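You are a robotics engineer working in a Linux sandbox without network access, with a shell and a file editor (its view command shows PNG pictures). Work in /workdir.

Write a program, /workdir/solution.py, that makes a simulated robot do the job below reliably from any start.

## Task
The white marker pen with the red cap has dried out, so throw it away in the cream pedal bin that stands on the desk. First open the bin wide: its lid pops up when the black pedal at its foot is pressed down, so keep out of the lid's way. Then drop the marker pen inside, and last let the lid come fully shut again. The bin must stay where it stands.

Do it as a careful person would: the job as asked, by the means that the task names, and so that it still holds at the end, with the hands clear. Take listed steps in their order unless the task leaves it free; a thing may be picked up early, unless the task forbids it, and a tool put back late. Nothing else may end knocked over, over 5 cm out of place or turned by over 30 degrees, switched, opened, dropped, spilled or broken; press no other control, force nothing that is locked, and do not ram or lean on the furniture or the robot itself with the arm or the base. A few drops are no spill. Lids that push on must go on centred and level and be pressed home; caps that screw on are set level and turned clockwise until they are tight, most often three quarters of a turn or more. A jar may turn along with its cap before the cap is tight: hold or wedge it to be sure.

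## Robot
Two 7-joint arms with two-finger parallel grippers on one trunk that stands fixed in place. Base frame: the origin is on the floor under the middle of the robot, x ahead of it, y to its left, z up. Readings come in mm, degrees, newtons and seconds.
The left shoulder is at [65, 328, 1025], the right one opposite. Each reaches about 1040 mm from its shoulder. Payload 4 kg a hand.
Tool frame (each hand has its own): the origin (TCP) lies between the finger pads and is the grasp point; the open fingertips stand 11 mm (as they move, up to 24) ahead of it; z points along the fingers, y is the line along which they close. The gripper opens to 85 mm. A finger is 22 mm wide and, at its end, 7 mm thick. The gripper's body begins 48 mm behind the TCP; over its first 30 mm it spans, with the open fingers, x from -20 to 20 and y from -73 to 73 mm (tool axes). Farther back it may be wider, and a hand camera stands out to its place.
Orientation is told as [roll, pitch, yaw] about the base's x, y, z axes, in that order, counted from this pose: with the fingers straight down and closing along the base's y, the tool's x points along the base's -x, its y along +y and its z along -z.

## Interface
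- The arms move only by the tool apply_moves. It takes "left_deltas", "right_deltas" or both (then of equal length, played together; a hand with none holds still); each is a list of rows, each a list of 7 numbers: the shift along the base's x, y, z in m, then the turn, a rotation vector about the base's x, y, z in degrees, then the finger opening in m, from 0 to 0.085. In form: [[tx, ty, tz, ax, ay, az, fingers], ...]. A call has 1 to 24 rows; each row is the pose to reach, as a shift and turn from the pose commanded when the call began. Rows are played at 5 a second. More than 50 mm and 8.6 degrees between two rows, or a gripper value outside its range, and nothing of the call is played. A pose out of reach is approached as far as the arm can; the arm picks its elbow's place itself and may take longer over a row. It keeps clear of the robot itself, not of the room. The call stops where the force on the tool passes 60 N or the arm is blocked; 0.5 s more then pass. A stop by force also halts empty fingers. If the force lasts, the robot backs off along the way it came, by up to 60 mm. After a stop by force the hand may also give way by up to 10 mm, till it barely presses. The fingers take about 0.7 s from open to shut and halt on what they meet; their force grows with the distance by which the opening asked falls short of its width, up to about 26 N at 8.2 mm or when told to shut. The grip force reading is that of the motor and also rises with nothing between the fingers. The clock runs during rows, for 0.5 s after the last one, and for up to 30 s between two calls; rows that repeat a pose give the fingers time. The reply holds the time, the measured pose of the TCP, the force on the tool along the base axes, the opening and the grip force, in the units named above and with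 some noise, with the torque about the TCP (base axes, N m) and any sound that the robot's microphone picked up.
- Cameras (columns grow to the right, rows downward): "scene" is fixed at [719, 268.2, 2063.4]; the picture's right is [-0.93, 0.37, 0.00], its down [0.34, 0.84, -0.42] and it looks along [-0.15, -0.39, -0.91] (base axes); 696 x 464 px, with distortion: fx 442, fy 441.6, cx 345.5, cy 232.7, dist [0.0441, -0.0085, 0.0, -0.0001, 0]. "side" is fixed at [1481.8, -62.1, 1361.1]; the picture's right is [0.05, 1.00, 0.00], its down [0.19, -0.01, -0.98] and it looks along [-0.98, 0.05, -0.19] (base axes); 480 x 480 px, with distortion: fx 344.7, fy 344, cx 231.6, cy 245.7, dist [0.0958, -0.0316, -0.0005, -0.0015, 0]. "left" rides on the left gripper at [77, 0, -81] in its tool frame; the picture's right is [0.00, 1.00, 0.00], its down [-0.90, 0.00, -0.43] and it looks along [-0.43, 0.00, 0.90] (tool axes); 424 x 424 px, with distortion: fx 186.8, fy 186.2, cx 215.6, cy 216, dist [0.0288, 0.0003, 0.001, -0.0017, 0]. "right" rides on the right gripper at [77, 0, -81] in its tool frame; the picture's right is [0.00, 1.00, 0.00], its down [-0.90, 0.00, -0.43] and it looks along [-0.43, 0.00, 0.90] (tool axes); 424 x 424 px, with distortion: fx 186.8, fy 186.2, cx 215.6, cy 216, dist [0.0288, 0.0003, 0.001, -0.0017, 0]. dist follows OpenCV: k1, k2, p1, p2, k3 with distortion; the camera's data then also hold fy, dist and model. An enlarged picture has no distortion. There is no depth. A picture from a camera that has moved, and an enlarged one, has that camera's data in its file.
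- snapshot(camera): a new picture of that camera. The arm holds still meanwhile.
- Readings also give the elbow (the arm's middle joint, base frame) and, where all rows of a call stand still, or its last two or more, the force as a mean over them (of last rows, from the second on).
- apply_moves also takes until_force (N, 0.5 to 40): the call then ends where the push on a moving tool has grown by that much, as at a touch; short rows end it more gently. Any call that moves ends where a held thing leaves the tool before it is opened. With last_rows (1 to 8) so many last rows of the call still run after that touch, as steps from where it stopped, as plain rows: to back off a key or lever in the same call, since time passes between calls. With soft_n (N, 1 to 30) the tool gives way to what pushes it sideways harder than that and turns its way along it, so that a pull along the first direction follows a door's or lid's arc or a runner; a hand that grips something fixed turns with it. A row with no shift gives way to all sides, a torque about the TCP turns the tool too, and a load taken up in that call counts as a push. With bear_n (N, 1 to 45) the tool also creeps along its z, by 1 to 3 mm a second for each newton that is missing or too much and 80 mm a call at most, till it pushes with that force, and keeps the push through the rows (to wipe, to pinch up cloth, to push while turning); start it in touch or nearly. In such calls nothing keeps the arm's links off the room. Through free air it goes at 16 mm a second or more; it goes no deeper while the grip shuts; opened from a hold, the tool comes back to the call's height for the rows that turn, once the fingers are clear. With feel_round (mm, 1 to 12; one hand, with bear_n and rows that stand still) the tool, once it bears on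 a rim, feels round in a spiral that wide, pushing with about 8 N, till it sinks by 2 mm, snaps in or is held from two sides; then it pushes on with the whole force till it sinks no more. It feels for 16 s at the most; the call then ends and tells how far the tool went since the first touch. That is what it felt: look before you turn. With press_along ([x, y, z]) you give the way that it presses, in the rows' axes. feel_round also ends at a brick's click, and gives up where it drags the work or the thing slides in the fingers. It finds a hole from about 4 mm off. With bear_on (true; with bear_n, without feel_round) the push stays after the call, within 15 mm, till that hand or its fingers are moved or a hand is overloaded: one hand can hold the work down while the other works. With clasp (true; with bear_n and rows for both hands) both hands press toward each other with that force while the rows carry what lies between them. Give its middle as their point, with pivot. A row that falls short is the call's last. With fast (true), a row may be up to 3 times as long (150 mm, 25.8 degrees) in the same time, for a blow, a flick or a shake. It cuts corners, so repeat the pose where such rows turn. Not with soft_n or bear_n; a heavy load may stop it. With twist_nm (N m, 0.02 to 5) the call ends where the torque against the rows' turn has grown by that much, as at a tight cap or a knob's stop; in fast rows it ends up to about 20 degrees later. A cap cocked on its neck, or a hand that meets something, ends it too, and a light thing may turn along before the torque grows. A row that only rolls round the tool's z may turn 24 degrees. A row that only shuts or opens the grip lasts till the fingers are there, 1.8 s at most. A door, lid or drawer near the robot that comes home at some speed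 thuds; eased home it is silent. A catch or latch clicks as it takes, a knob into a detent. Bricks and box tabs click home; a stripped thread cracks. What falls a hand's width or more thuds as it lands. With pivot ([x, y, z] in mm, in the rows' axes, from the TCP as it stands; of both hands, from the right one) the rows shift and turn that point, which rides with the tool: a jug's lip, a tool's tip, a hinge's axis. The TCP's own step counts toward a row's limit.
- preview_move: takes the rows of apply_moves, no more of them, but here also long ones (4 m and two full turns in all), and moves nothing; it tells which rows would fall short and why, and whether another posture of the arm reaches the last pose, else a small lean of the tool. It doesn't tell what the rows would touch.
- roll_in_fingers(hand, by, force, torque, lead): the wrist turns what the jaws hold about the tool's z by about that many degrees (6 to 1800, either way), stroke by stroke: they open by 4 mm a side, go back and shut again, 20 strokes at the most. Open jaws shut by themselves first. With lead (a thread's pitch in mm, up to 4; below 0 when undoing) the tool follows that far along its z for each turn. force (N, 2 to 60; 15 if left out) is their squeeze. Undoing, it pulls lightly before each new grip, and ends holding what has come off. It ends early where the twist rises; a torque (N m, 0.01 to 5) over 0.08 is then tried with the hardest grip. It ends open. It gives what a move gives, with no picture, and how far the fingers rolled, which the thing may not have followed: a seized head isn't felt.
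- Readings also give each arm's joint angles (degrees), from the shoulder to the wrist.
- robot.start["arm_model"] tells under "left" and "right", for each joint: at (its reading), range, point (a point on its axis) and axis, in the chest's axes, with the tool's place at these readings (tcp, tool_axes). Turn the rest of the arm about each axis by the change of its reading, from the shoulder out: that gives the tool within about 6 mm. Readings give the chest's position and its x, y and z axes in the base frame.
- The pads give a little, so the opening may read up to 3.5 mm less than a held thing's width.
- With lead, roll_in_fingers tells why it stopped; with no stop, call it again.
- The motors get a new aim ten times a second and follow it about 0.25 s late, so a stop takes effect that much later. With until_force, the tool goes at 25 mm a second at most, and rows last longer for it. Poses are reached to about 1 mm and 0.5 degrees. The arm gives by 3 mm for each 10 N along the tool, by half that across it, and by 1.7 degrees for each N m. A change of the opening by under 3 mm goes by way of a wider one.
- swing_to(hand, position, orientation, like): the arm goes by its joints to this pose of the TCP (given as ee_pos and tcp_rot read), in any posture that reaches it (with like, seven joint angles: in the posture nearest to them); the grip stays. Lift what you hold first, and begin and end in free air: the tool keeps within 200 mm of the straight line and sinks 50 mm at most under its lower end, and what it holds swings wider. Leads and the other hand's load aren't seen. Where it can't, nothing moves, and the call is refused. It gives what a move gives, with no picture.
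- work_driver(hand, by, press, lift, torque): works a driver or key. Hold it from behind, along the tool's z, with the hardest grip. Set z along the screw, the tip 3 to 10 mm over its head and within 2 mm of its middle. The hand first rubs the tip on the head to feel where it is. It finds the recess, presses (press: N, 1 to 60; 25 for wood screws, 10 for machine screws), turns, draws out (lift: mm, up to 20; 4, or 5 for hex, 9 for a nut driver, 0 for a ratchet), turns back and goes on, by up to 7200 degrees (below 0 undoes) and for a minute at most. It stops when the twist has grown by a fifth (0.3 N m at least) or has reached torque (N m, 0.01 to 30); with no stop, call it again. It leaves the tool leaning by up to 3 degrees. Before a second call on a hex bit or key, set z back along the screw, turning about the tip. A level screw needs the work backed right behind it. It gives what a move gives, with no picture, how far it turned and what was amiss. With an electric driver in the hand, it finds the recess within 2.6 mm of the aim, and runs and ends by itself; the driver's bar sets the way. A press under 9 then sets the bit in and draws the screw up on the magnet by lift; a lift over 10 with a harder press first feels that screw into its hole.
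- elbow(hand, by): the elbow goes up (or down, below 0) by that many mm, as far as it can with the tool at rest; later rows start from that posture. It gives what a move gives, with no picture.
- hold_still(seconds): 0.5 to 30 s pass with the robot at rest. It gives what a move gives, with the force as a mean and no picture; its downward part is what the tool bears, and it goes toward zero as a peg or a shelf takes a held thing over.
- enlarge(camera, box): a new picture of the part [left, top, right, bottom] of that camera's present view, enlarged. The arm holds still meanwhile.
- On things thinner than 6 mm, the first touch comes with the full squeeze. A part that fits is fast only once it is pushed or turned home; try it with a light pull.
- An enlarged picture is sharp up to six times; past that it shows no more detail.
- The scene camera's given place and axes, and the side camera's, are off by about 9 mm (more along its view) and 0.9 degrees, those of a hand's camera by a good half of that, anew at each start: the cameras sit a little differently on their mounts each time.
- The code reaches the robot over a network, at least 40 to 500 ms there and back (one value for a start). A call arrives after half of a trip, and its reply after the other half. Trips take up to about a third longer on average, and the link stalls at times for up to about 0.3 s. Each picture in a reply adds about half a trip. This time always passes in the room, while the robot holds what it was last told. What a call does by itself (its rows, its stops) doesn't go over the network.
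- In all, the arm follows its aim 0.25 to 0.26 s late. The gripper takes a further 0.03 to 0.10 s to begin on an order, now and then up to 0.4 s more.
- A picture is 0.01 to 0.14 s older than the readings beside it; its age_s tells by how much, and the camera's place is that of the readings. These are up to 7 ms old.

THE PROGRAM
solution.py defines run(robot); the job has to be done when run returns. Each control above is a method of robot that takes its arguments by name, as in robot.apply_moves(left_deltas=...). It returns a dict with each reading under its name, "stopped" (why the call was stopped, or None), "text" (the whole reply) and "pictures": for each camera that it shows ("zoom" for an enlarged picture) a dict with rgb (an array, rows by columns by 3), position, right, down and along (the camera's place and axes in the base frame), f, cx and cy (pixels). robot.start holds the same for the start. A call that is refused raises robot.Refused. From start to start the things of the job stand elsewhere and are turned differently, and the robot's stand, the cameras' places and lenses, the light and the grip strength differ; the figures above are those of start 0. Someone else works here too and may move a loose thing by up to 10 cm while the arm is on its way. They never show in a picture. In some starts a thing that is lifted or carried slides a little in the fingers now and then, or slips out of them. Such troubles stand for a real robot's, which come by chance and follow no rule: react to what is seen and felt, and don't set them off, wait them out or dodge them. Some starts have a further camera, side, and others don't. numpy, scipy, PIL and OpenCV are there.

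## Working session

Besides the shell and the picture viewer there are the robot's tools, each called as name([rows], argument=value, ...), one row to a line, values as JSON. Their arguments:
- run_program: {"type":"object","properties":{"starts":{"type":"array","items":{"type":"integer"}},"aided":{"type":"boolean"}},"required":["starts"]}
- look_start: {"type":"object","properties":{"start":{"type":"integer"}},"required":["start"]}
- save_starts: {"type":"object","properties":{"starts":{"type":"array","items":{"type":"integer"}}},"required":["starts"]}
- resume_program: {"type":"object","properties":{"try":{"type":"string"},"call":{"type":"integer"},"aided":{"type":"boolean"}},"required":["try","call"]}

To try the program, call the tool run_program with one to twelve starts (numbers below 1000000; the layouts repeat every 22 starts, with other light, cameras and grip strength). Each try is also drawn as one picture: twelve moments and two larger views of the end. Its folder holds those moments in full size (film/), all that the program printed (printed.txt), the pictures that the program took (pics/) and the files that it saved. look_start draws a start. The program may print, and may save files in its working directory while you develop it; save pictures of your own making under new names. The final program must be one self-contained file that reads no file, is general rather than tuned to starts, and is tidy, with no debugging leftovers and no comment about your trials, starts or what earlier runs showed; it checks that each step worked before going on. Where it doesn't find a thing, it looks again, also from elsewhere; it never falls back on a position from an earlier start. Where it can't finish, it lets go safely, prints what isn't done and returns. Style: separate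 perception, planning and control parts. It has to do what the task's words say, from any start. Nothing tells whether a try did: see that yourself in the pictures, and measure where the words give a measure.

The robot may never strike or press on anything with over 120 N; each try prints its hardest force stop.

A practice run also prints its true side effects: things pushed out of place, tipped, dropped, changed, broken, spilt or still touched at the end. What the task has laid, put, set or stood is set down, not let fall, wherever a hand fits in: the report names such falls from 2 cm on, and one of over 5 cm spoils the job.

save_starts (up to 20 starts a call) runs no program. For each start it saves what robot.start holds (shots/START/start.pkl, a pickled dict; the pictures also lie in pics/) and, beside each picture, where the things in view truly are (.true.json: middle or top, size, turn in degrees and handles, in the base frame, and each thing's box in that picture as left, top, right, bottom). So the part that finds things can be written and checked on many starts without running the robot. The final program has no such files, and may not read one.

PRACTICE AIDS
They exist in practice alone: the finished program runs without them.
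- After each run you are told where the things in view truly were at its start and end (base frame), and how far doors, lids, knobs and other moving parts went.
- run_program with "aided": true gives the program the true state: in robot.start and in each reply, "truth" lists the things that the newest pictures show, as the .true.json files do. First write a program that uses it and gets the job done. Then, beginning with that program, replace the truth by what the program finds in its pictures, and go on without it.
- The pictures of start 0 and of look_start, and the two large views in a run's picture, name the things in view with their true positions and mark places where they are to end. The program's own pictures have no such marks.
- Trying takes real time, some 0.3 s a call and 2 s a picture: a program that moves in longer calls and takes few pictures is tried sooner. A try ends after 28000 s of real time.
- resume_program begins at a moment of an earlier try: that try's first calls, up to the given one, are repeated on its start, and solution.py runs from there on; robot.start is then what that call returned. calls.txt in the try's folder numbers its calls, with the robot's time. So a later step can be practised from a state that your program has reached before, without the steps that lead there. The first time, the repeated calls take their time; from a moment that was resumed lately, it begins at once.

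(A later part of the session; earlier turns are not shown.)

run_program(starts=[4,6,7,8,9,10,11,12,13,14,15,16], aided=true)

```text
start 4: the program ran to its end; ended at 161 s after 72 calls; force stops 0; side effects: none; picture: runs/012_start4/film.png
truly, at the start (base frame, mm): pedal bin lid middle [630.0, -99.0, 1113.0], turned to -0.0 degrees (shut 0.0, open 94.0); marker pen middle [592.0, 211.0, 759.0], turned -76.0 degrees; insulating tape middle [610.0, 400.0, 759.0], turned 90.0 degrees
truly, at the end (base frame, mm): pedal bin lid middle [630.0, -99.0, 1113.0], turned to -0.0 degrees (shut 0.0, open 94.0); marker pen middle [656.0, -114.0, 783.0], turned -49.0 degrees; insulating tape middle [610.0, 400.0, 759.0], turned 90.0 degrees
truly, parts that move: pedal bin lid turns from 0 (shut) to 94 (open) degrees: -0 at the start, -0 to 68.2 on the way, -0 at the end; pedal turns from 0 (shut) to 6 (open) degrees: -0 at the start, -0 to 6.5 on the way, -0 at the end; alt key slides from 0 (shut) to 3 (open) mm: -0 at the start, -0 to -0 on the way, -0 at the end; fn key slides from 0 (shut) to 3 (open) mm: -0 at the start, -0 to -0 on the way, -0 at the end; ctrl key slides from 0 (shut) to 3 (open) mm: -0 at the start, -0 to -0 on the way, -0 at the end; space key slides from 0 (shut) to 3 (open) mm: -0 at the start, -0 to -0 on the way, -0 at the end; z key slides from 0 (shut) to 3 (open) mm: -0 at the start, -0 to -0 on the way, -0 at the end; x key slides from 0 (shut) to 3 (open) mm: -0 at the start, -0 to -0 on the way, -0 at the end
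Done: the pen is in the bin and the lid is shut.

start 6: the program ran to its end; ended at 142 s after 60 calls; force stops 0; side effects: none; picture: runs/012_start6/film.png
truly, at the start (base frame, mm): pedal bin lid middle [630.0, -149.0, 1113.0], turned to -0.0 degrees (shut 0.0, open 94.0); marker pen middle [625.0, 234.0, 759.0], turned 152.0 degrees; pedal bin middle [630.0, -150.0, 922.0], turned -180.0 degrees; insulating tape middle [610.0, 350.0, 759.0], turned 90.0 degrees
truly, at the end (base frame, mm): pedal bin lid middle [630.0, -149.0, 1113.0], turned to -0.0 degrees (shut 0.0, open 94.0); marker pen middle [677.0, -161.0, 782.0], turned 141.0 degrees; pedal bin middle [630.0, -150.0, 922.0], turned 180.0 degrees; insulating tape middle [610.0, 350.0, 759.0], turned 90.0 degrees
truly, parts that move: pedal bin lid turns from 0 (shut) to 94 (open) degrees: -0 at the start, -0 to 68.2 on the way, -0 at the end; pedal turns from 0 (shut) to 6 (open) degrees: -0 at the start, -0 to 6.5 on the way, -0 at the end; alt key slides from 0 (shut) to 3 (open) mm: -0 at the start, -0 to -0 on the way, -0 at the end; space key slides from 0 (shut) to 3 (open) mm: -0 at the start, -0 to -0 on the way, -0 at the end; fn key slides from 0 (shut) to 3 (open) mm: -0 at the start, -0 to -0 on the way, -0 at the end; ctrl key slides from 0 (shut) to 3 (open) mm: -0 at the start, -0 to -0 on the way, -0 at the end; c key slides from 0 (shut) to 3 (open) mm: -0 at the start, -0 to -0 on the way, -0 at the end; x key slides from 0 (shut) to 3 (open) mm: -0 at the start, -0 to -0 on the way, -0 at the end
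Done: the pen is in the bin and the lid is shut.

start 7: the program ran to its end; ended at 179 s after 69 calls; force stops 0; side effects: none; picture: runs/012_start7/film.png
truly, at the start (base frame, mm): pedal bin lid middle [680.0, -99.0, 1113.0], turned to -0.0 degrees (shut 0.0, open 94.0); marker pen middle [569.0, 311.0, 759.0], turned 73.0 degrees
truly, at the end (base frame, mm): pedal bin lid middle [680.0, -99.0, 1113.0], turned to -0.0 degrees (shut 0.0, open 94.0); marker pen middle [715.0, -122.0, 782.0], turned 124.0 degrees
truly, parts that move: pedal bin lid turns from 0 (shut) to 94 (open) degrees: -0 at the start, -0 to 68.2 on the way, -0 at the end; pedal turns from 0 (shut) to 6 (open) degrees: -0 at the start, -0 to 6.5 on the way, -0 at the end; alt key slides from 0 (shut) to 3 (open) mm: -0 at the start, -0 to -0 on the way, -0 at the end; fn key slides from 0 (shut) to 3 (open) mm: -0 at the start, -0 to -0 on the way, -0 at the end; ctrl key slides from 0 (shut) to 3 (open) mm: -0 at the start, -0 to -0 on the way, -0 at the end; space key slides from 0 (shut) to 3 (open) mm: -0 at the start, -0 to -0 on the way, -0 at the end; z key slides from 0 (shut) to 3 (open) mm: -0 at the start, -0 to -0 on the way, -0 at the end; x key slides from 0 (shut) to 3 (open) mm: -0 at the start, -0 to -0 on the way, -0 at the end
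Done: the pen is in the bin and the lid is shut.

start 8: the program ran to its end; ended at 178 s after 72 calls; force stops 0; side effects: none; picture: runs/012_start8/film.png
truly, at the start (base frame, mm): pedal bin lid middle [680.0, -99.0, 1113.0], turned to -0.0 degrees (shut 0.0, open 94.0); marker pen middle [660.0, 228.0, 759.0], turned 60.0 degrees
truly, at the end (base frame, mm): pedal bin lid middle [680.0, -99.0, 1113.0], turned to -0.0 degrees (shut 0.0, open 94.0); marker pen middle [704.0, -96.0, 783.0], turned 136.0 degrees
truly, parts that move: pedal bin lid turns from 0 (shut) to 94 (open) degrees: -0 at the start, -0 to 68.2 on the way, -0 at the end; pedal turns from 0 (shut) to 6 (open) degrees: -0 at the start, -0 to 6.5 on the way, -0 at the end; fn key slides from 0 (shut) to 3 (open) mm: -0 at the start, -0 to -0 on the way, -0 at the end; ctrl key slides from 0 (shut) to 3 (open) mm: -0 at the start, -0 to -0 on the way, -0 at the end; alt key slides from 0 (shut) to 3 (open) mm: -0 at the start, -0 to -0 on the way, -0 at the end; shift key slides from 0 (shut) to 3 (open) mm: -0 at the start, -0 to -0 on the way, -0 at the end; z key slides from 0 (shut) to 3 (open) mm: -0 at the start, -0 to -0 on the way, -0 at the end; space key slides from 0 (shut) to 3 (open) mm: -0 at the start, -0 to -0 on the way, -0 at the end
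Done: the pen is in the bin and the lid is shut.

start 9: the program ran to its end; ended at 289 s after 118 calls; force stops 0; side effects: none; picture: runs/012_start9/film.png
truly, at the start (base frame, mm): pedal bin lid middle [680.0, -99.0, 1113.0], turned to -0.0 degrees (shut 0.0, open 94.0); marker pen middle [618.0, 180.0, 759.0], turned 121.0 degrees
truly, at the end (base frame, mm): pedal bin lid middle [680.0, -99.0, 1113.0], turned to -0.0 degrees (shut 0.0, open 94.0); marker pen middle [709.0, -96.0, 782.0], turned 138.0 degrees
truly, parts that move: pedal bin lid turns from 0 (shut) to 94 (open) degrees: -0 at the start, -0 to 68.2 on the way, -0 at the end; pedal turns from 0 (shut) to 6 (open) degrees: -0 at the start, -0 to 6.5 on the way, -0 at the end; alt key slides from 0 (shut) to 3 (open) mm: -0 at the start, -0 to -0 on the way, -0 at the end; space key slides from 0 (shut) to 3 (open) mm: -0 at the start, -0 to -0 on the way, -0 at the end; fn key slides from 0 (shut) to 3 (open) mm: -0 at the start, -0 to -0 on the way, -0 at the end; ctrl key slides from 0 (shut) to 3 (open) mm: -0 at the start, -0 to -0 on the way, -0 at the end; c key slides from 0 (shut) to 3 (open) mm: -0 at the start, -0 to -0 on the way, -0 at the end; x key slides from 0 (shut) to 3 (open) mm: -0 at the start, -0 to -0 on the way, -0 at the end
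Setback: the fingers missed the pedal.
Done: the pen is in the bin and the lid is shut.

start 10: the program ran to its end; ended at 792 s after 342 calls; force stops 0; side effects: none; picture: runs/012_start10/film.png
truly, at the start (base frame, mm): pedal bin lid middle [655.0, -159.0, 1113.0], turned to -0.0 degrees (shut 0.0, open 94.0); marker pen middle [763.0, 168.0, 759.0], turned 85.0 degrees; pedal bin middle [655.0, -160.0, 922.0], turned -176.0 degrees
truly, at the end (base frame, mm): pedal bin lid middle [655.0, -159.0, 1113.0], turned to -0.0 degrees (shut 0.0, open 94.0); marker pen middle [701.0, 401.0, 769.0], turned -109.0 degrees; pedal bin middle [655.0, -160.0, 922.0], turned -176.0 degrees
truly, parts that move: pedal bin lid turns from 0 (shut) to 94 (open) degrees: -0 at the start, -0 to -0 on the way, -0 at the end; pedal turns from 0 (shut) to 6 (open) degrees: -0 at the start, -0 to -0 on the way, -0 at the end; alt key slides from 0 (shut) to 3 (open) mm: -0 at the start, -0 to -0 on the way, -0 at the end; space key slides from 0 (shut) to 3 (open) mm: -0 at the start, -0 to -0 on the way, -0 at the end; fn key slides from 0 (shut) to 3 (open) mm: -0 at the start, -0 to -0 on the way, -0 at the end; ctrl key slides from 0 (shut) to 3 (open) mm: -0 at the start, -0 to -0 on the way, -0 at the end; c key slides from 0 (shut) to 3 (open) mm: -0 at the start, -0 to -0 on the way, -0 at the end; v key slides from 0 (shut) to 3 (open) mm: -0 at the start, -0 to -0 on the way, -0 at the end
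Setback: the pen does not lie still.
Setback: the pen does not lie still.
Setback: the pen does not lie still.
Setback: the pen slipped out of the fingers.
Setback: the pen slipped out of the fingers.
Setback: the pen is not to be seen.
Not done: the pen is not seen to be in the bin.

start 11: the program ran to its end; ended at 184 s after 71 calls; force stops 0; side effects: none; picture: runs/012_start11/film.png
truly, at the start (base frame, mm): pedal bin lid middle [680.0, -49.0, 1113.0], turned to -0.0 degrees (shut 0.0, open 94.0); marker pen middle [596.0, 284.0, 759.0], turned -146.0 degrees
truly, at the end (base frame, mm): pedal bin lid middle [680.0, -49.0, 1113.0], turned to -0.0 degrees (shut 0.0, open 94.0); marker pen middle [705.0, -85.0, 783.0], turned -14.0 degrees
truly, parts that move: pedal bin lid turns from 0 (shut) to 94 (open) degrees: -0 at the start, -0 to 68.2 on the way, -0 at the end; pedal turns from 0 (shut) to 6 (open) degrees: -0 at the start, -0 to 6.5 on the way, -0 at the end; ctrl key slides from 0 (shut) to 3 (open) mm: -0 at the start, -0 to -0 on the way, -0 at the end; fn key slides from 0 (shut) to 3 (open) mm: -0 at the start, -0 to -0 on the way, -0 at the end; shift key slides from 0 (shut) to 3 (open) mm: -0 at the start, -0 to -0 on the way, -0 at the end; alt key slides from 0 (shut) to 3 (open) mm: -0 at the start, -0 to -0 on the way, -0 at the end; caps key slides from 0 (shut) to 3 (open) mm: -0 at the start, -0 to -0 on the way, -0 at the end; z key slides from 0 (shut) to 3 (open) mm: -0 at the start, -0 to -0 on the way, -0 at the end
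Done: the pen is in the bin and the lid is shut.

start 12: the program ran to its end; ended at 182 s after 73 calls; force stops 0; side effects: none; picture: runs/012_start12/film.png
truly, at the start (base frame, mm): pedal bin lid middle [680.0, -49.0, 1113.0], turned to -0.0 degrees (shut 0.0, open 94.0); marker pen middle [732.0, 343.0, 759.0], turned 48.0 degrees
truly, at the end (base frame, mm): pedal bin lid middle [680.0, -49.0, 1113.0], turned to -0.0 degrees (shut 0.0, open 94.0); marker pen middle [695.0, -83.0, 784.0], turned 102.0 degrees
truly, parts that move: pedal bin lid turns from 0 (shut) to 94 (open) degrees: -0 at the start, -0 to 68.2 on the way, -0 at the end; ctrl key slides from 0 (shut) to 3 (open) mm: -0 at the start, -0 to -0 on the way, -0 at the end; fn key slides from 0 (shut) to 3 (open) mm: -0 at the start, -0 to -0 on the way, -0 at the end; alt key slides from 0 (shut) to 3 (open) mm: -0 at the start, -0 to -0 on the way, -0 at the end; shift key slides from 0 (shut) to 3 (open) mm: -0 at the start, -0 to -0 on the way, -0 at the end; z key slides from 0 (shut) to 3 (open) mm: -0 at the start, -0 to -0 on the way, -0 at the end; caps key slides from 0 (shut) to 3 (open) mm: -0 at the start, -0 to -0 on the way, -0 at the end; x key slides from 0 (shut) to 3 (open) mm: -0 at the start, -0 to -0 on the way, -0 at the end
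Done: the pen is in the bin and the lid is shut.

start 13: the program ran to its end; ended at 223 s after 84 calls; force stops 0; side effects: none; picture: runs/012_start13/film.png
truly, at the start (base frame, mm): pedal bin lid middle [630.0, -99.0, 1113.0], turned to -0.0 degrees (shut 0.0, open 94.0); marker pen middle [612.0, 187.0, 759.0], turned 163.0 degrees; insulating tape middle [610.0, 400.0, 759.0], turned 90.0 degrees
truly, at the end (base frame, mm): pedal bin lid middle [630.0, -99.0, 1113.0], turned to -0.0 degrees (shut 0.0, open 94.0); marker pen middle [651.0, -138.0, 784.0], turned -73.0 degrees; insulating tape middle [610.0, 400.0, 759.0], turned 90.0 degrees
truly, parts that move: pedal bin lid turns from 0 (shut) to 94 (open) degrees: -0 at the start, -0 to 68.2 on the way, -0 at the end; pedal turns from 0 (shut) to 6 (open) degrees: -0 at the start, -0 to 6.5 on the way, -0 at the end; space key slides from 0 (shut) to 3 (open) mm: -0 at the start, -0 to -0 on the way, -0 at the end; second alt key slides from 0 (shut) to 3 (open) mm: -0 at the start, -0 to -0 on the way, -0 at the end; second fn key slides from 0 (shut) to 3 (open) mm: -0 at the start, -0 to -0 on the way, -0 at the end; alt key slides from 0 (shut) to 3 (open) mm: -0 at the start, -0 to -0 on the way, -0 at the end; menu key slides from 0 (shut) to 3 (open) mm: -0 at the start, -0 to -0 on the way, -0 at the end; n key slides from 0 (shut) to 3 (open) mm: -0 at the start, -0 to -0 on the way, -0 at the end
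Done: the pen is in the bin and the lid is shut.

start 14: the program ran to its end; ended at 176 s after 73 calls; force stops 0; side effects: none; picture: runs/012_start14/film.png
truly, at the start (base frame, mm): pedal bin lid middle [600.0, -199.0, 1113.0], turned to -0.0 degrees (shut 0.0, open 94.0); marker pen middle [661.0, 241.0, 759.0], turned 58.0 degrees; pedal bin middle [600.0, -200.0, 922.0], turned 176.0 degrees; insulating tape middle [610.0, 400.0, 759.0], turned 90.0 degrees
truly, at the end (base frame, mm): pedal bin lid middle [600.0, -199.0, 1113.0], turned to -0.0 degrees (shut 0.0, open 94.0); marker pen middle [586.0, -245.0, 784.0], turned 87.0 degrees; pedal bin middle [600.0, -200.0, 922.0], turned 176.0 degrees; insulating tape middle [610.0, 400.0, 759.0], turned 90.0 degrees
truly, parts that move: pedal bin lid turns from 0 (shut) to 94 (open) degrees: -0 at the start, -0 to 68.2 on the way, -0 at the end; pedal turns from 0 (shut) to 6 (open) degrees: -0 at the start, -0 to 6.5 on the way, -0 at the end; space key slides from 0 (shut) to 3 (open) mm: -0 at the start, -0 to -0 on the way, -0 at the end; alt key slides from 0 (shut) to 3 (open) mm: -0 at the start, -0 to -0 on the way, -0 at the end; fn key slides from 0 (shut) to 3 (open) mm: -0 at the start, -0 to -0 on the way, -0 at the end; v key slides from 0 (shut) to 3 (open) mm: -0 at the start, -0 to -0 on the way, -0 at the end; b key slides from 0 (shut) to 3 (open) mm: -0 at the start, -0 to -0 on the way, -0 at the end; c key slides from 0 (shut) to 3 (open) mm: -0 at the start, -0 to -0 on the way, -0 at the end
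Done: the pen is in the bin and the lid is shut.

start 15: the program ran to its end; ended at 155 s after 72 calls; force stops 0; side effects: none; picture: runs/012_start15/film.png
truly, at the start (base frame, mm): pedal bin lid middle [630.0, -49.0, 1113.0], turned to -0.0 degrees (shut 0.0, open 94.0); marker pen middle [587.0, 228.0, 759.0], turned 80.0 degrees
truly, at the end (base frame, mm): pedal bin lid middle [630.0, -49.0, 1113.0], turned to -0.0 degrees (shut 0.0, open 94.0); marker pen middle [678.0, -60.0, 783.0], turned 142.0 degrees
truly, parts that move: pedal bin lid turns from 0 (shut) to 94 (open) degrees: -0 at the start, -0 to 68.2 on the way, -0 at the end; pedal turns from 0 (shut) to 6 (open) degrees: -0 at the start, -0 to 6.5 on the way, -0 at the end; space key slides from 0 (shut) to 3 (open) mm: -0 at the start, -0 to -0 on the way, -0 at the end; second alt key slides from 0 (shut) to 3 (open) mm: -0 at the start, -0 to -0 on the way, -0 at the end; alt key slides from 0 (shut) to 3 (open) mm: -0 at the start, -0 to -0 on the way, -0 at the end; second fn key slides from 0 (shut) to 3 (open) mm: -0 at the start, -0 to -0 on the way, -0 at the end; fn key slides from 0 (shut) to 3 (open) mm: -0 at the start, -0 to -0 on the way, -0 at the end; v key slides from 0 (shut) to 3 (open) mm: -0 at the start, -0 to -0 on the way, -0 at the end
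Done: the pen is in the bin and the lid is shut.

start 16: the program ran to its end; ended at 158 s after 66 calls; force stops 0; side effects: none; picture: runs/012_start16/film.png
truly, at the start (base frame, mm): pedal bin lid middle [680.0, -49.0, 1113.0], turned to -0.0 degrees (shut 0.0, open 94.0); marker pen middle [729.0, 267.0, 759.0], turned -45.0 degrees
truly, at the end (base frame, mm): pedal bin lid middle [680.0, -49.0, 1113.0], turned to -0.0 degrees (shut 0.0, open 94.0); marker pen middle [696.0, -53.0, 782.0], turned -46.0 degrees
truly, parts that move: pedal bin lid turns from 0 (shut) to 94 (open) degrees: -0 at the start, -0 to 68.2 on the way, -0 at the end; pedal turns from 0 (shut) to 6 (open) degrees: -0 at the start, -0 to 6.5 on the way, -0 at the end; fn key slides from 0 (shut) to 3 (open) mm: -0 at the start, -0 to -0 on the way, -0 at the end; alt key slides from 0 (shut) to 3 (open) mm: -0 at the start, -0 to -0 on the way, -0 at the end; ctrl key slides from 0 (shut) to 3 (open) mm: -0 at the start, -0 to -0 on the way, -0 at the end; z key slides from 0 (shut) to 3 (open) mm: -0 at the start, -0 to -0 on the way, -0 at the end; shift key slides from 0 (shut) to 3 (open) mm: -0 at the start, -0 to -0 on the way, -0 at the end; x key slides from 0 (shut) to 3 (open) mm: -0 at the start, -0 to -0 on the way, -0 at the end
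Done: the pen is in the bin and the lid is shut.
```

```bash
cd /workdir; python ev.py runs/012_*
```

```text
012_start4 70.0° T T 0.0° | Done: the pe
012_start6 68.0° T T 0.0° | Done: the pe
012_start7 70.0° T T thud@release_lid 0.0° | Done: the pe
012_start8 69.0° T T 1.0° | Done: the pe
012_start9 !open_lid the fingers missed the pedal 69.0° T T thud@release_lid 1.0° | Done: the pe
012_start10 find_pen #4=None find_pen #6=None find_pen #7=None find_pen #9=None find_pen #11=None find_pen #12=None find_pen #14=None find_pen #15=None !approach_pen the pen does not lie still find_pen #20=None find_pen #21=None find_pen #23=None find_pen #24=None find_pen #26=None find_pen #27=None find_pen #29=None find_pen #30=None find_pen #32=None find_pen #33=None !approach_pen the pen does not lie still find_pen #38=None find_pen #39=None find_pen #41=None find_pen #42=None find_pen #44=None find_pen #45=None find_pen #47=None find_pen #48=None find_pen #50=None find_pen #51=None !approach_pen the pen does not lie still find_pen #64=None find_pen #65=None find_pen #66=None find_pen #67=None find_pen #68=None find_pen #69=None find_pen #70=None find_pen #71=None find_pen #72=None find_pen #73=None find_pen #74=None find_pen #75=None find_pen #76=None find_pen #77=None rank_options=[] rank_options=[] !locate_pen the pen is not to be seen | Not done: th
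012_start11 68.0° T T 1.0° | Done: the pe
012_start12 69.0° T T thud@release_lid 2.0° | Done: the pe
012_start13 measure_pen #5=None find_pen #6=None find_pen #7=None 68.0° T T 1.0° | Done: the pe
012_start14 69.0° T T thud@release_lid 1.0° | Done: the pe
012_start15 67.0° T T thud@release_lid 1.0° | Done: the pe
012_start16 68.0° T T 1.0° | Done: the pe
```

```bash
cd /workdir && ls && cat src/0_head.py src/1_perception.py
```

```text
build.sh
cam.py
devlib.py
ev.py
fake.py
kin.py
lg.sh
lib.py
mm.py
mont.py
pics
runs
shots
sm.sh
solution.py
src
start0
t1.py
t10.py
t2.py
t3.py
t4.py
t5.py
t6.py
t7.py
t8.py
t9.py
tab.py
v
"""Throw the white marker pen with the red cap into the cream pedal bin.

One hand fetches the pen. The other holds the pedal down while the pen is dropped in, and then
eases the lid shut.

Lengths are in mm, angles in radians and places in the base frame. The pose of a thing is
[x, y, z, yaw]. The bin's origin is the middle of its foot and its x points to the pedal. The pen's
origin is its middle and its x points to the cap. The pose of a hand is (position, rotation matrix).
"""
import itertools
from dataclasses import dataclass, replace

import cv2
import numpy as np
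from scipy import ndimage
from scipy.spatial.transform import Rotation

HANDS = ("left", "right")
UP = np.array([0.0, 0.0, 1.0])
FINGERS_DOWN = np.diag([-1.0, 1.0, -1.0])
CAMERA_IN_TOOL = np.array([77.0, 0.0, -81.0])
CAMERA_LEAN = np.radians(25.5)
FINGER_BOX = (156, 205, 276, 325)
WIDE_OPEN = 85.0

BIN_RADIUS = 125.0
RIM_HEIGHT = 345.0
HINGE = np.array([-125.0, 0.0, 349.0])
LID_PROFILE = np.array([[124.5, 0.0], [124.0, 7.0], [118.0, 16.0], [100.0, 24.0], [60.0, 30.0]])
PEDAL_MIDDLE = np.array([151.0, 0.0, 44.0])
PEDAL_HALF_SIZE = np.array([24.0, 46.0])
PEDAL_TRAVEL = 29.0

PEN_RADIUS = 9.0
PEN_HALF_LENGTH = 67.5
PEN_WHITE = (-60.0, 20.0)


def unit(vector):
    vector = np.asarray(vector, float)
    return vector / np.linalg.norm(vector, axis=-1, keepdims=True)


def turn(axis, angle):
    return Rotation.from_rotvec(unit(axis) * angle).as_matrix()


def heading(yaw):
    return np.stack([np.cos(yaw), np.sin(yaw), np.zeros_like(yaw)], -1)


def place(poses, points):
    """Points given in a thing's frame, in the base frame; for one pose or for a row of poses."""
    poses, points = np.asarray(poses, float), np.asarray(points, float)
    x, y, z, yaw = poses.T.reshape((4,) + poses.shape[:-1] + (1,) * (points.ndim - 1))
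    a, b, c = np.moveaxis(points, -1, 0)
    cos, sin = np.cos(yaw), np.sin(yaw)
    return np.stack([x + cos * a - sin * b, y + sin * a + cos * b, z + c], -1)


def relative(pose, points):
    """Points given in the base frame, in a thing's frame."""
    return (np.asarray(points, float) - pose[:3]) @ turn(UP, pose[3])


# --------------------------------------------------------------------------------------------------
# Perception
# --------------------------------------------------------------------------------------------------

class View:
    """A picture with its camera. For a hand's camera, `opening` tells where the fingers hide it."""

    CLEAR_STEP = {"light": 0.08, "tint": 0.12, "red": 0.4, "white": 0.4}

    def __init__(self, picture, shift=0.0, opening=None):
        self.eye = np.array(picture["position"], float) + shift
        self.axes = Rotation.from_matrix([picture["right"], picture["down"], picture["along"]]).as_matrix()
        self.focal = np.array([picture["f"], picture.get("fy") or picture["f"]], float)
        self.centre = np.array([picture["cx"], picture["cy"]], float)
        self.dist = np.zeros(5) if picture.get("dist") is None else np.array(picture["dist"], float)
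        self.opening = opening
        rgb = np.asarray(picture["rgb"], np.float32)
        red, green, blue = np.moveaxis(np.log(rgb + 20), -1, 0)
        self.size = np.array(red.shape[::-1])
        tint = np.maximum(red - blue, blue - red - 0.3)
        self.layers = {"light": rgb.mean(2) / 255, "red": red - np.maximum(green, blue), "white": blue,
                       "tint": tint}
        self._slopes = {}

    def project(self, points):
        """Pixels of the points, and which of them are in view."""
        x, y, depth = np.moveaxis((points - self.eye) @ self.axes.T, -1, 0)
        x, y = x / np.maximum(depth, 1), y / np.maximum(depth, 1)
        r2 = np.minimum(x * x + y * y, 3)
        k1, k2, p1, p2, k3 = self.dist
        gain = 1 + r2 * (k1 + r2 * (k2 + r2 * k3))
        pixels = self.centre + self.focal * np.stack([x * gain + 2 * p1 * x * y + p2 * (r2 + 2 * x * x),
                                                      y * gain + 2 * p2 * x * y + p1 * (r2 + 2 * y * y)], -1)
        seen = (depth > 1) & ((pixels > 1) & (pixels < self.size - 2)).all(-1)
        if self.opening is not None:
            seen &= (y < 0.1) | ((y < 0.8) & (np.abs(x) < (self.opening / 2 - 4) / 115))
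        return pixels, seen

    def on_level(self, pixels, height):
        """Where the rays through the pixels meet a level plane; rays that miss it are left out."""
        matrix = np.vstack([np.column_stack([np.diag(self.focal), self.centre]), UP])
        flat = cv2.undistortPoints(np.array(pixels, float).reshape(-1, 1, 2), matrix, self.dist)[:, 0]
        rays = np.column_stack([flat, np.ones(len(flat))]) @ self.axes
        rays = rays[rays[:, 2] < -0.1]
        return self.eye + rays * (height - self.eye[2]) / rays[:, 2:]

    @staticmethod
    def _read(image, pixels):
        return ndimage.map_coordinates(image, [pixels[..., 1], pixels[..., 0]], order=1, mode="nearest")

    def sample(self, layer, points):
        pixels, seen = self.project(points)
        return self._read(self.layers[layer], pixels), seen

    def support(self, layer, strokes, blur):
        """How well each stroke lies on an edge that rises to its left: -1 to 1, and 0 if unseen."""
        blur = 0.5 * round(2 * float(np.clip(blur, 1, 12)))
        if (layer, blur) not in self._slopes:
            self._slopes[layer, blur] = [2.5 * blur * ndimage.gaussian_filter(self.layers[layer], blur, order)
                                         for order in ((0, 1), (1, 0))]
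        ends, seen = self.project(strokes)
        way = ends[..., 1, :] - ends[..., 0, :]
        way /= np.linalg.norm(way, axis=-1, keepdims=True) + 1e-9
        across, down = (self._read(slope, ends.mean(-2)) for slope in self._slopes[layer, blur])
        rise = across * way[..., 1] - down * way[..., 0]
        return seen.all(-1) * rise / (np.abs(rise) + self.CLEAR_STEP[layer])


def strokes_along(corners, spacing):
    """Short strokes (start, end) along a line of corners."""
    corners = np.asarray(corners, float)
    points = [np.linspace(a, b, max(1, round(np.linalg.norm(b - a) / spacing)), endpoint=False)
              for a, b in zip(corners, corners[1:])]
    points = np.vstack(points + [corners[-1:]])
    return np.stack([points[:-1], points[1:]], 1)


def circle(radius, height, count=60):
    angles = np.linspace(0, 2 * np.pi, count + 1)
    return strokes_along(radius * heading(angles) + height * UP, np.inf)


def fit_outline(view, outline, pose, steps, rounds, span=2):
    """The pose near the given one at which a thing's outline lies best on the picture's edges.

    outline(eye) gives {layer: strokes} in the thing's frame. The search grid is halved each round.
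    """
    pose, steps = np.array(pose, float), np.array(steps, float)
    for _ in range(rounds):
        grid = [np.arange(-span, span + 1) * step if step else [0.0] for step in steps]
        poses = pose + np.array(list(itertools.product(*grid)))
        total = np.zeros(len(poses))
        for layer, strokes in outline(relative(pose, view.eye)).items():
            if len(strokes):
                distance = np.linalg.norm(place(pose, strokes) - view.eye, axis=-1).mean()
                blur = 0.6 * steps[:3].max() * view.focal[0] / distance
                total += view.support(layer, place(poses, strokes), blur).sum(1)
        if total.max() > 0:
            pose = poses[total.argmax()]
        steps, span = steps / 2, 2
    return pose


def mean_support(view, pose, strokes, layer="light"):
    """Mean support of the strokes that are in view; 0 if few are."""
    strokes = place(pose, strokes)
    seen = view.project(strokes)[1].all(-1)
    return view.support(layer, strokes, 1.5)[seen].mean() if seen.sum() >= 8 else 0.0


def camera_offset(picture, position, rotation):
    """Where a hand's camera really sits (tool axes), from the sides of its shut finger pads."""
    in_tool = dict(picture, position=(picture["position"] - position) @ rotation,
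                   **{axis: picture[axis] @ rotation for axis in ("right", "down", "along")})
    edges = ([[0.8, 24], [0.8, -10.3], [5.8, -10.3], [5.8, 16]], [[-5.8, 24], [5.8, 24]],
             [[-5.8, 16], [-5.8, -10.3], [-0.8, -10.3], [-0.8, 24]])
    pads = np.vstack([strokes_along([[11, y, z] for y, z in edge], 1.5) for edge in edges])
    view = View(in_tool)
    pose = fit_outline(view, lambda eye: {"light": pads}, np.zeros(4), [1.6, 1.6, 2.4, 0], 4, span=9)
    return -pose[:3] if mean_support(view, pose, pads) > 0.25 else None


def unhidden(strokes, eye):
    """The strokes that the bin's own body does not hide."""
    middle = strokes.mean(1)
    ray = eye - middle
    nearest = -(middle[:, :2] * ray[:, :2]).sum(1) / (ray[:, :2] ** 2).sum(1)
    to_top = np.where(ray[:, 2] > 1, (HINGE[2] - middle[:, 2]) / np.maximum(ray[:, 2], 1), 1)
    passing = middle + np.clip(nearest, 0, np.clip(to_top, 0, 1))[:, None] * ray
    return strokes[np.hypot(passing[:, 0], passing[:, 1]) > BIN_RADIUS - 4]


def lid_strokes(eye, angle=0.0):
    """The contour of the domed lid, opened by that angle."""
    swing = turn([0, -1, 0], angle)
    eye = (eye - HINGE) @ swing - [BIN_RADIUS, 0, 0]
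    outward = heading(np.linspace(0, 2 * np.pi, 61))
    sight = eye - BIN_RADIUS * outward
    normals = np.column_stack([sight[:, 2], -(sight * outward).sum(1)]) * (1 if eye[2] > 0 else -1)
    radius, height = LID_PROFILE[(normals @ LID_PROFILE.T).argmax(1)].T
    points = radius[:, None] * outward + height[:, None] * UP + [BIN_RADIUS, 0, 0]
    return strokes_along((points if eye[2] > 0 else points[::-1]) @ swing.T + HINGE, np.inf)


def body_strokes(eye):
    """The borders of the bin's two black rings, and the flanks of its cream body."""
    rings = np.vstack([circle(123, 335)[:, ::-1], circle(123, 22), circle(125, 1, 30)[:, ::-1]])
    facing = np.arctan2(eye[1], eye[0])
    aside = np.arccos(min(1.0, 122 / np.hypot(eye[0], eye[1])))
    left, right = 122 * heading(facing - aside), 122 * heading(facing + aside)
    return np.vstack([unhidden(rings, eye), strokes_along([left + 330 * UP, left + 30 * UP], 25),
                      strokes_along([right + 30 * UP, right + 330 * UP], 25)])


def pedal_strokes(eye):
    corners = [[-1, 0.85], [-0.7, 1], [0.7, 1], [1, 0.85], [1, -0.85], [0.7, -1], [-0.7, -1], [-1, -0.85]]
    corners = np.array(corners) * PEDAL_HALF_SIZE
    towards_eye = (corners * (eye - PEDAL_MIDDLE)[:2]).sum(1) > 0
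    points = np.column_stack([corners, np.where(towards_eye, -7.0, -2.0)]) + PEDAL_MIDDLE
    return unhidden(strokes_along(points, 5), eye)


def tab_strokes():
    return strokes_along([[127, 37, 352], [146, 37, 352], [146, -37, 352], [127, -37, 352]], 5)


def round_outline(eye):
    return {"light": np.vstack([lid_strokes(eye), body_strokes(eye)])}


def bin_outline(eye):
    return dict(round_outline(eye), tint=pedal_strokes(eye))


def foot_outline(eye):
    return {"light": body_strokes(eye), "tint": pedal_strokes(eye)}


def pedal_evidence(view, pose, yaws):
    """For each yaw of the bin, how clearly the picture shows the pedal and the lid's tab there."""
    evidence = []
    for yaw in yaws:
        turned = np.append(pose[:3], yaw)
        parts = (pedal_strokes(relative(turned, view.eye)), tab_strokes())
        evidence.append(sum(view.support("tint", place(turned, part), 1.5).sum() * weight
                            for part, weight in zip(parts, (1.0, 1.5)) if len(part)))
    return np.array(evidence)


def lid_candidates(view, count=4):
    """Bin poses at which a picture from above shows a bright, smooth disc of the lid's size."""
    cell = 6.0
    x, y = np.meshgrid(np.arange(-100, 1300, cell), np.arange(-1100, 1100, cell), indexing="ij")
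    a, b = np.meshgrid(*[np.arange(-24, 25) * cell] * 2, indexing="ij")
    radius = np.hypot(a, b) + 1e-9
    ring = np.exp(-0.5 * ((radius - BIN_RADIUS) / 4) ** 2)
    ring, disc = ring / ring.sum(), (radius < 105) / (radius < 105).sum()
    found = []
    for desk in np.arange(600.0, 901.0, 30.0):
        light, seen = view.sample("light", np.stack([x, y, np.full_like(x, desk + HINGE[2])], -1))
        light = ndimage.gaussian_filter(light.astype(float), 0.8)
        slope_x, slope_y = np.gradient(light)
        steep = np.hypot(slope_x, slope_y)
        edge = -sum(cv2.filter2D(seen * slope / (steep + 0.02), -1, ring * way / radius)
                    for slope, way in ((slope_x, a), (slope_y, b)))
        score = edge * cv2.filter2D(seen * light / (1 + steep / 0.02), -1, disc)
        peaks = np.argwhere((score == ndimage.maximum_filter(score, 25)) & (score > 0.05))
        found += [(score[i, j], np.array([x[i, j], y[i, j], desk, 0.0])) for i, j in peaks]
    return [pose for _, pose in sorted(found, key=lambda item: -item[0])[:count]]


def find_bin(view):
    """The pose of the shut bin in a picture from above, or None."""
    poses = [fit_outline(view, round_outline, pose, [4, 4, 10, 0], 3) for pose in lid_candidates(view)]
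    fits = [mean_support(view, pose, lid_strokes(relative(pose, view.eye))) for pose in poses]
    if not poses or max(fits) < 0.4:
        return None
    pose = poses[int(np.argmax(fits))]
    yaws = np.radians(np.arange(-180, 180, 2))
    pose[3] = yaws[pedal_evidence(view, pose, yaws).argmax()]
    return pose


def measure_bin(view, guess):
    """The bin's pose from a nearer picture of all of it, and whether that shows the pedal; or None."""
    pose = fit_outline(view, round_outline, guess, [16, 16, 16, 0], 3, span=4)
    yaws = guess[3] + np.radians(np.arange(-180, 180, 2))
    pose[3] = yaws[pedal_evidence(view, pose, yaws).argmax()]
    pose = fit_outline(view, bin_outline, pose, [2, 2, 2, 0.02], 3)
    eye = relative(pose, view.eye)
    if mean_support(view, pose, round_outline(eye)["light"]) < 0.3:
        return None
    return pose, mean_support(view, pose, pedal_strokes(eye), "tint") > 0.35


def measure_pedal(view, guess):
    """The bin's pose from a close picture of its pedal, or None."""
    pose = fit_outline(view, foot_outline, guess, [4, 4, 0, 0.03], 3, span=3)
    return pose if mean_support(view, pose, pedal_strokes(relative(pose, view.eye)), "tint") > 0.35 else None


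def lid_angle(view, pose):
    """How far the lid stands open, or None if the picture does not show it."""
    eye = relative(pose, view.eye)
    angles = np.radians(np.arange(-3, 96))
    fits = [mean_support(view, pose, lid_strokes(eye, angle)) for angle in angles]
    return angles[int(np.argmax(fits))] if max(fits) > 0.25 else None


def pen_outline(eye):
    """The pen's red cap and white barrel, as seen from the eye."""
    facing = unit(eye * [0, 1, 1])
    side = np.cross(facing, [1, 0, 0])

    def band(first, last, radius):
        first, last = np.array([first, 0, 0]), np.array([last, 0, 0])
        return [strokes_along([first - radius * side, last - radius * side], 5),
                strokes_along([last + radius * side, first + radius * side], 5)]

    def border(x):
        return strokes_along([[x, 0, 0] + 8 * facing + way * side for way in (5, -5)], 1.5)

    low, high = PEN_WHITE
    return {"red": np.vstack(band(high + 3, 62, 9.7) + [border(high), border(low)[:, ::-1]]),
            "white": np.vstack(band(low + 2, high - 2, PEN_RADIUS) + [border(low), border(high)[:, ::-1]])}


def pen_likeness(view, poses):
    """0 to 1: a red strip of the cap's size in line with a white one, both set off on all sides."""
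    cap, barrel = np.linspace(26, 60, 6), np.linspace(-54, 14, 8)

    def strip(layer, xs, y):
        points = np.column_stack([xs, np.full(len(xs), y), np.zeros(len(xs))])
        values, seen = view.sample(layer, place(poses, points))
        return np.where(seen, values, np.nan)

    red, white = strip("red", cap, 0), strip("white", barrel, 0)
    contrasts = [(red - strip("red", cap, y)) / 0.5 for y in (-16, 16)]
    contrasts += [(white - strip("white", barrel, y)) / 0.3 for y in (-16, 16)]
    contrasts += [(red - strip("red", barrel[2:], 0)) / 0.5, (red - strip("red", [77], 0)) / 0.5,
                  (white - strip("white", [-74], 0)) / 0.3]
    parts = [np.tanh(np.nan_to_num(contrast)).clip(0, 1).mean(1) for contrast in contrasts]
    return np.prod(parts, 0) ** 0.5


def red_blobs(view):
    """Pixel centres of the red patches in the picture."""
    red = ndimage.gaussian_filter(view.layers["red"], 0.8)
    centres = []
    for level in (0.35, 0.6):
        _, _, stats, middles = cv2.connectedComponentsWithStats(np.uint8(red > np.median(red) + level))
        centres += list(middles[1:][stats[1:, cv2.CC_STAT_AREA] >= 8])
    return np.array(centres).reshape(-1, 2)


def find_pen(view, level):
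    """The pose of the pen where it lies on a surface of that height, or None."""
    blobs = red_blobs(view)
    caps = view.on_level(blobs, level + PEN_RADIUS) if len(blobs) else []
    yaws = np.radians(np.arange(-180, 180, 4))
    best, likeness = None, 0.4
    for cap in caps:
        poses = np.vstack([np.column_stack([cap - back * heading(yaws), yaws]) for back in (38, 44, 50)])
        scores = pen_likeness(view, poses)
        if scores.max() > likeness:
            best, likeness = poses[scores.argmax()], scores.max()
    return None if best is None else fit_outline(view, pen_outline, best, [2, 2, 0, 0.03], 3, span=3)


def measure_pen(view, guess):
    """The pen's pose from a close picture, or None. It may lie on something, but not below the guess."""
    pose = fit_outline(view, pen_outline, guess, [3, 3, 5, 0.04], 4, span=3)
    if mean_support(view, pose, pen_outline(relative(pose, view.eye))["white"], "white") < 0.4:
        return None
    pose[2] = max(pose[2], guess[2])
    return pose


def pen_distance(first, second):
    """How far the pen's ends lie apart in two poses."""
    ends = np.outer([-1, 1], [PEN_HALF_LENGTH, 0, 0])
    return np.linalg.norm((place(first, ends) - place(second, ends))[:, :2], axis=1).max()


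def pen_in_bin(view, pose):
    """Whether a picture into the open bin shows the red cap on its dark floor."""
    a, b = np.meshgrid(*[np.arange(-112.0, 113.0, 4.0)] * 2)
    floor = np.stack([a, b, np.full_like(a, 25.0)], -1)[np.hypot(a, b) < 112]
    eye = relative(pose, view.eye)
    at_rim = floor + (eye - floor) * (RIM_HEIGHT - 25) / (eye[2] - 25)
    red, seen = view.sample("red", place(pose, floor))
    red = red[seen & (np.hypot(at_rim[:, 0], at_rim[:, 1]) < 112)]
    return len(red) > 200 and (red > np.median(red) + 0.35).sum() >= 12
```

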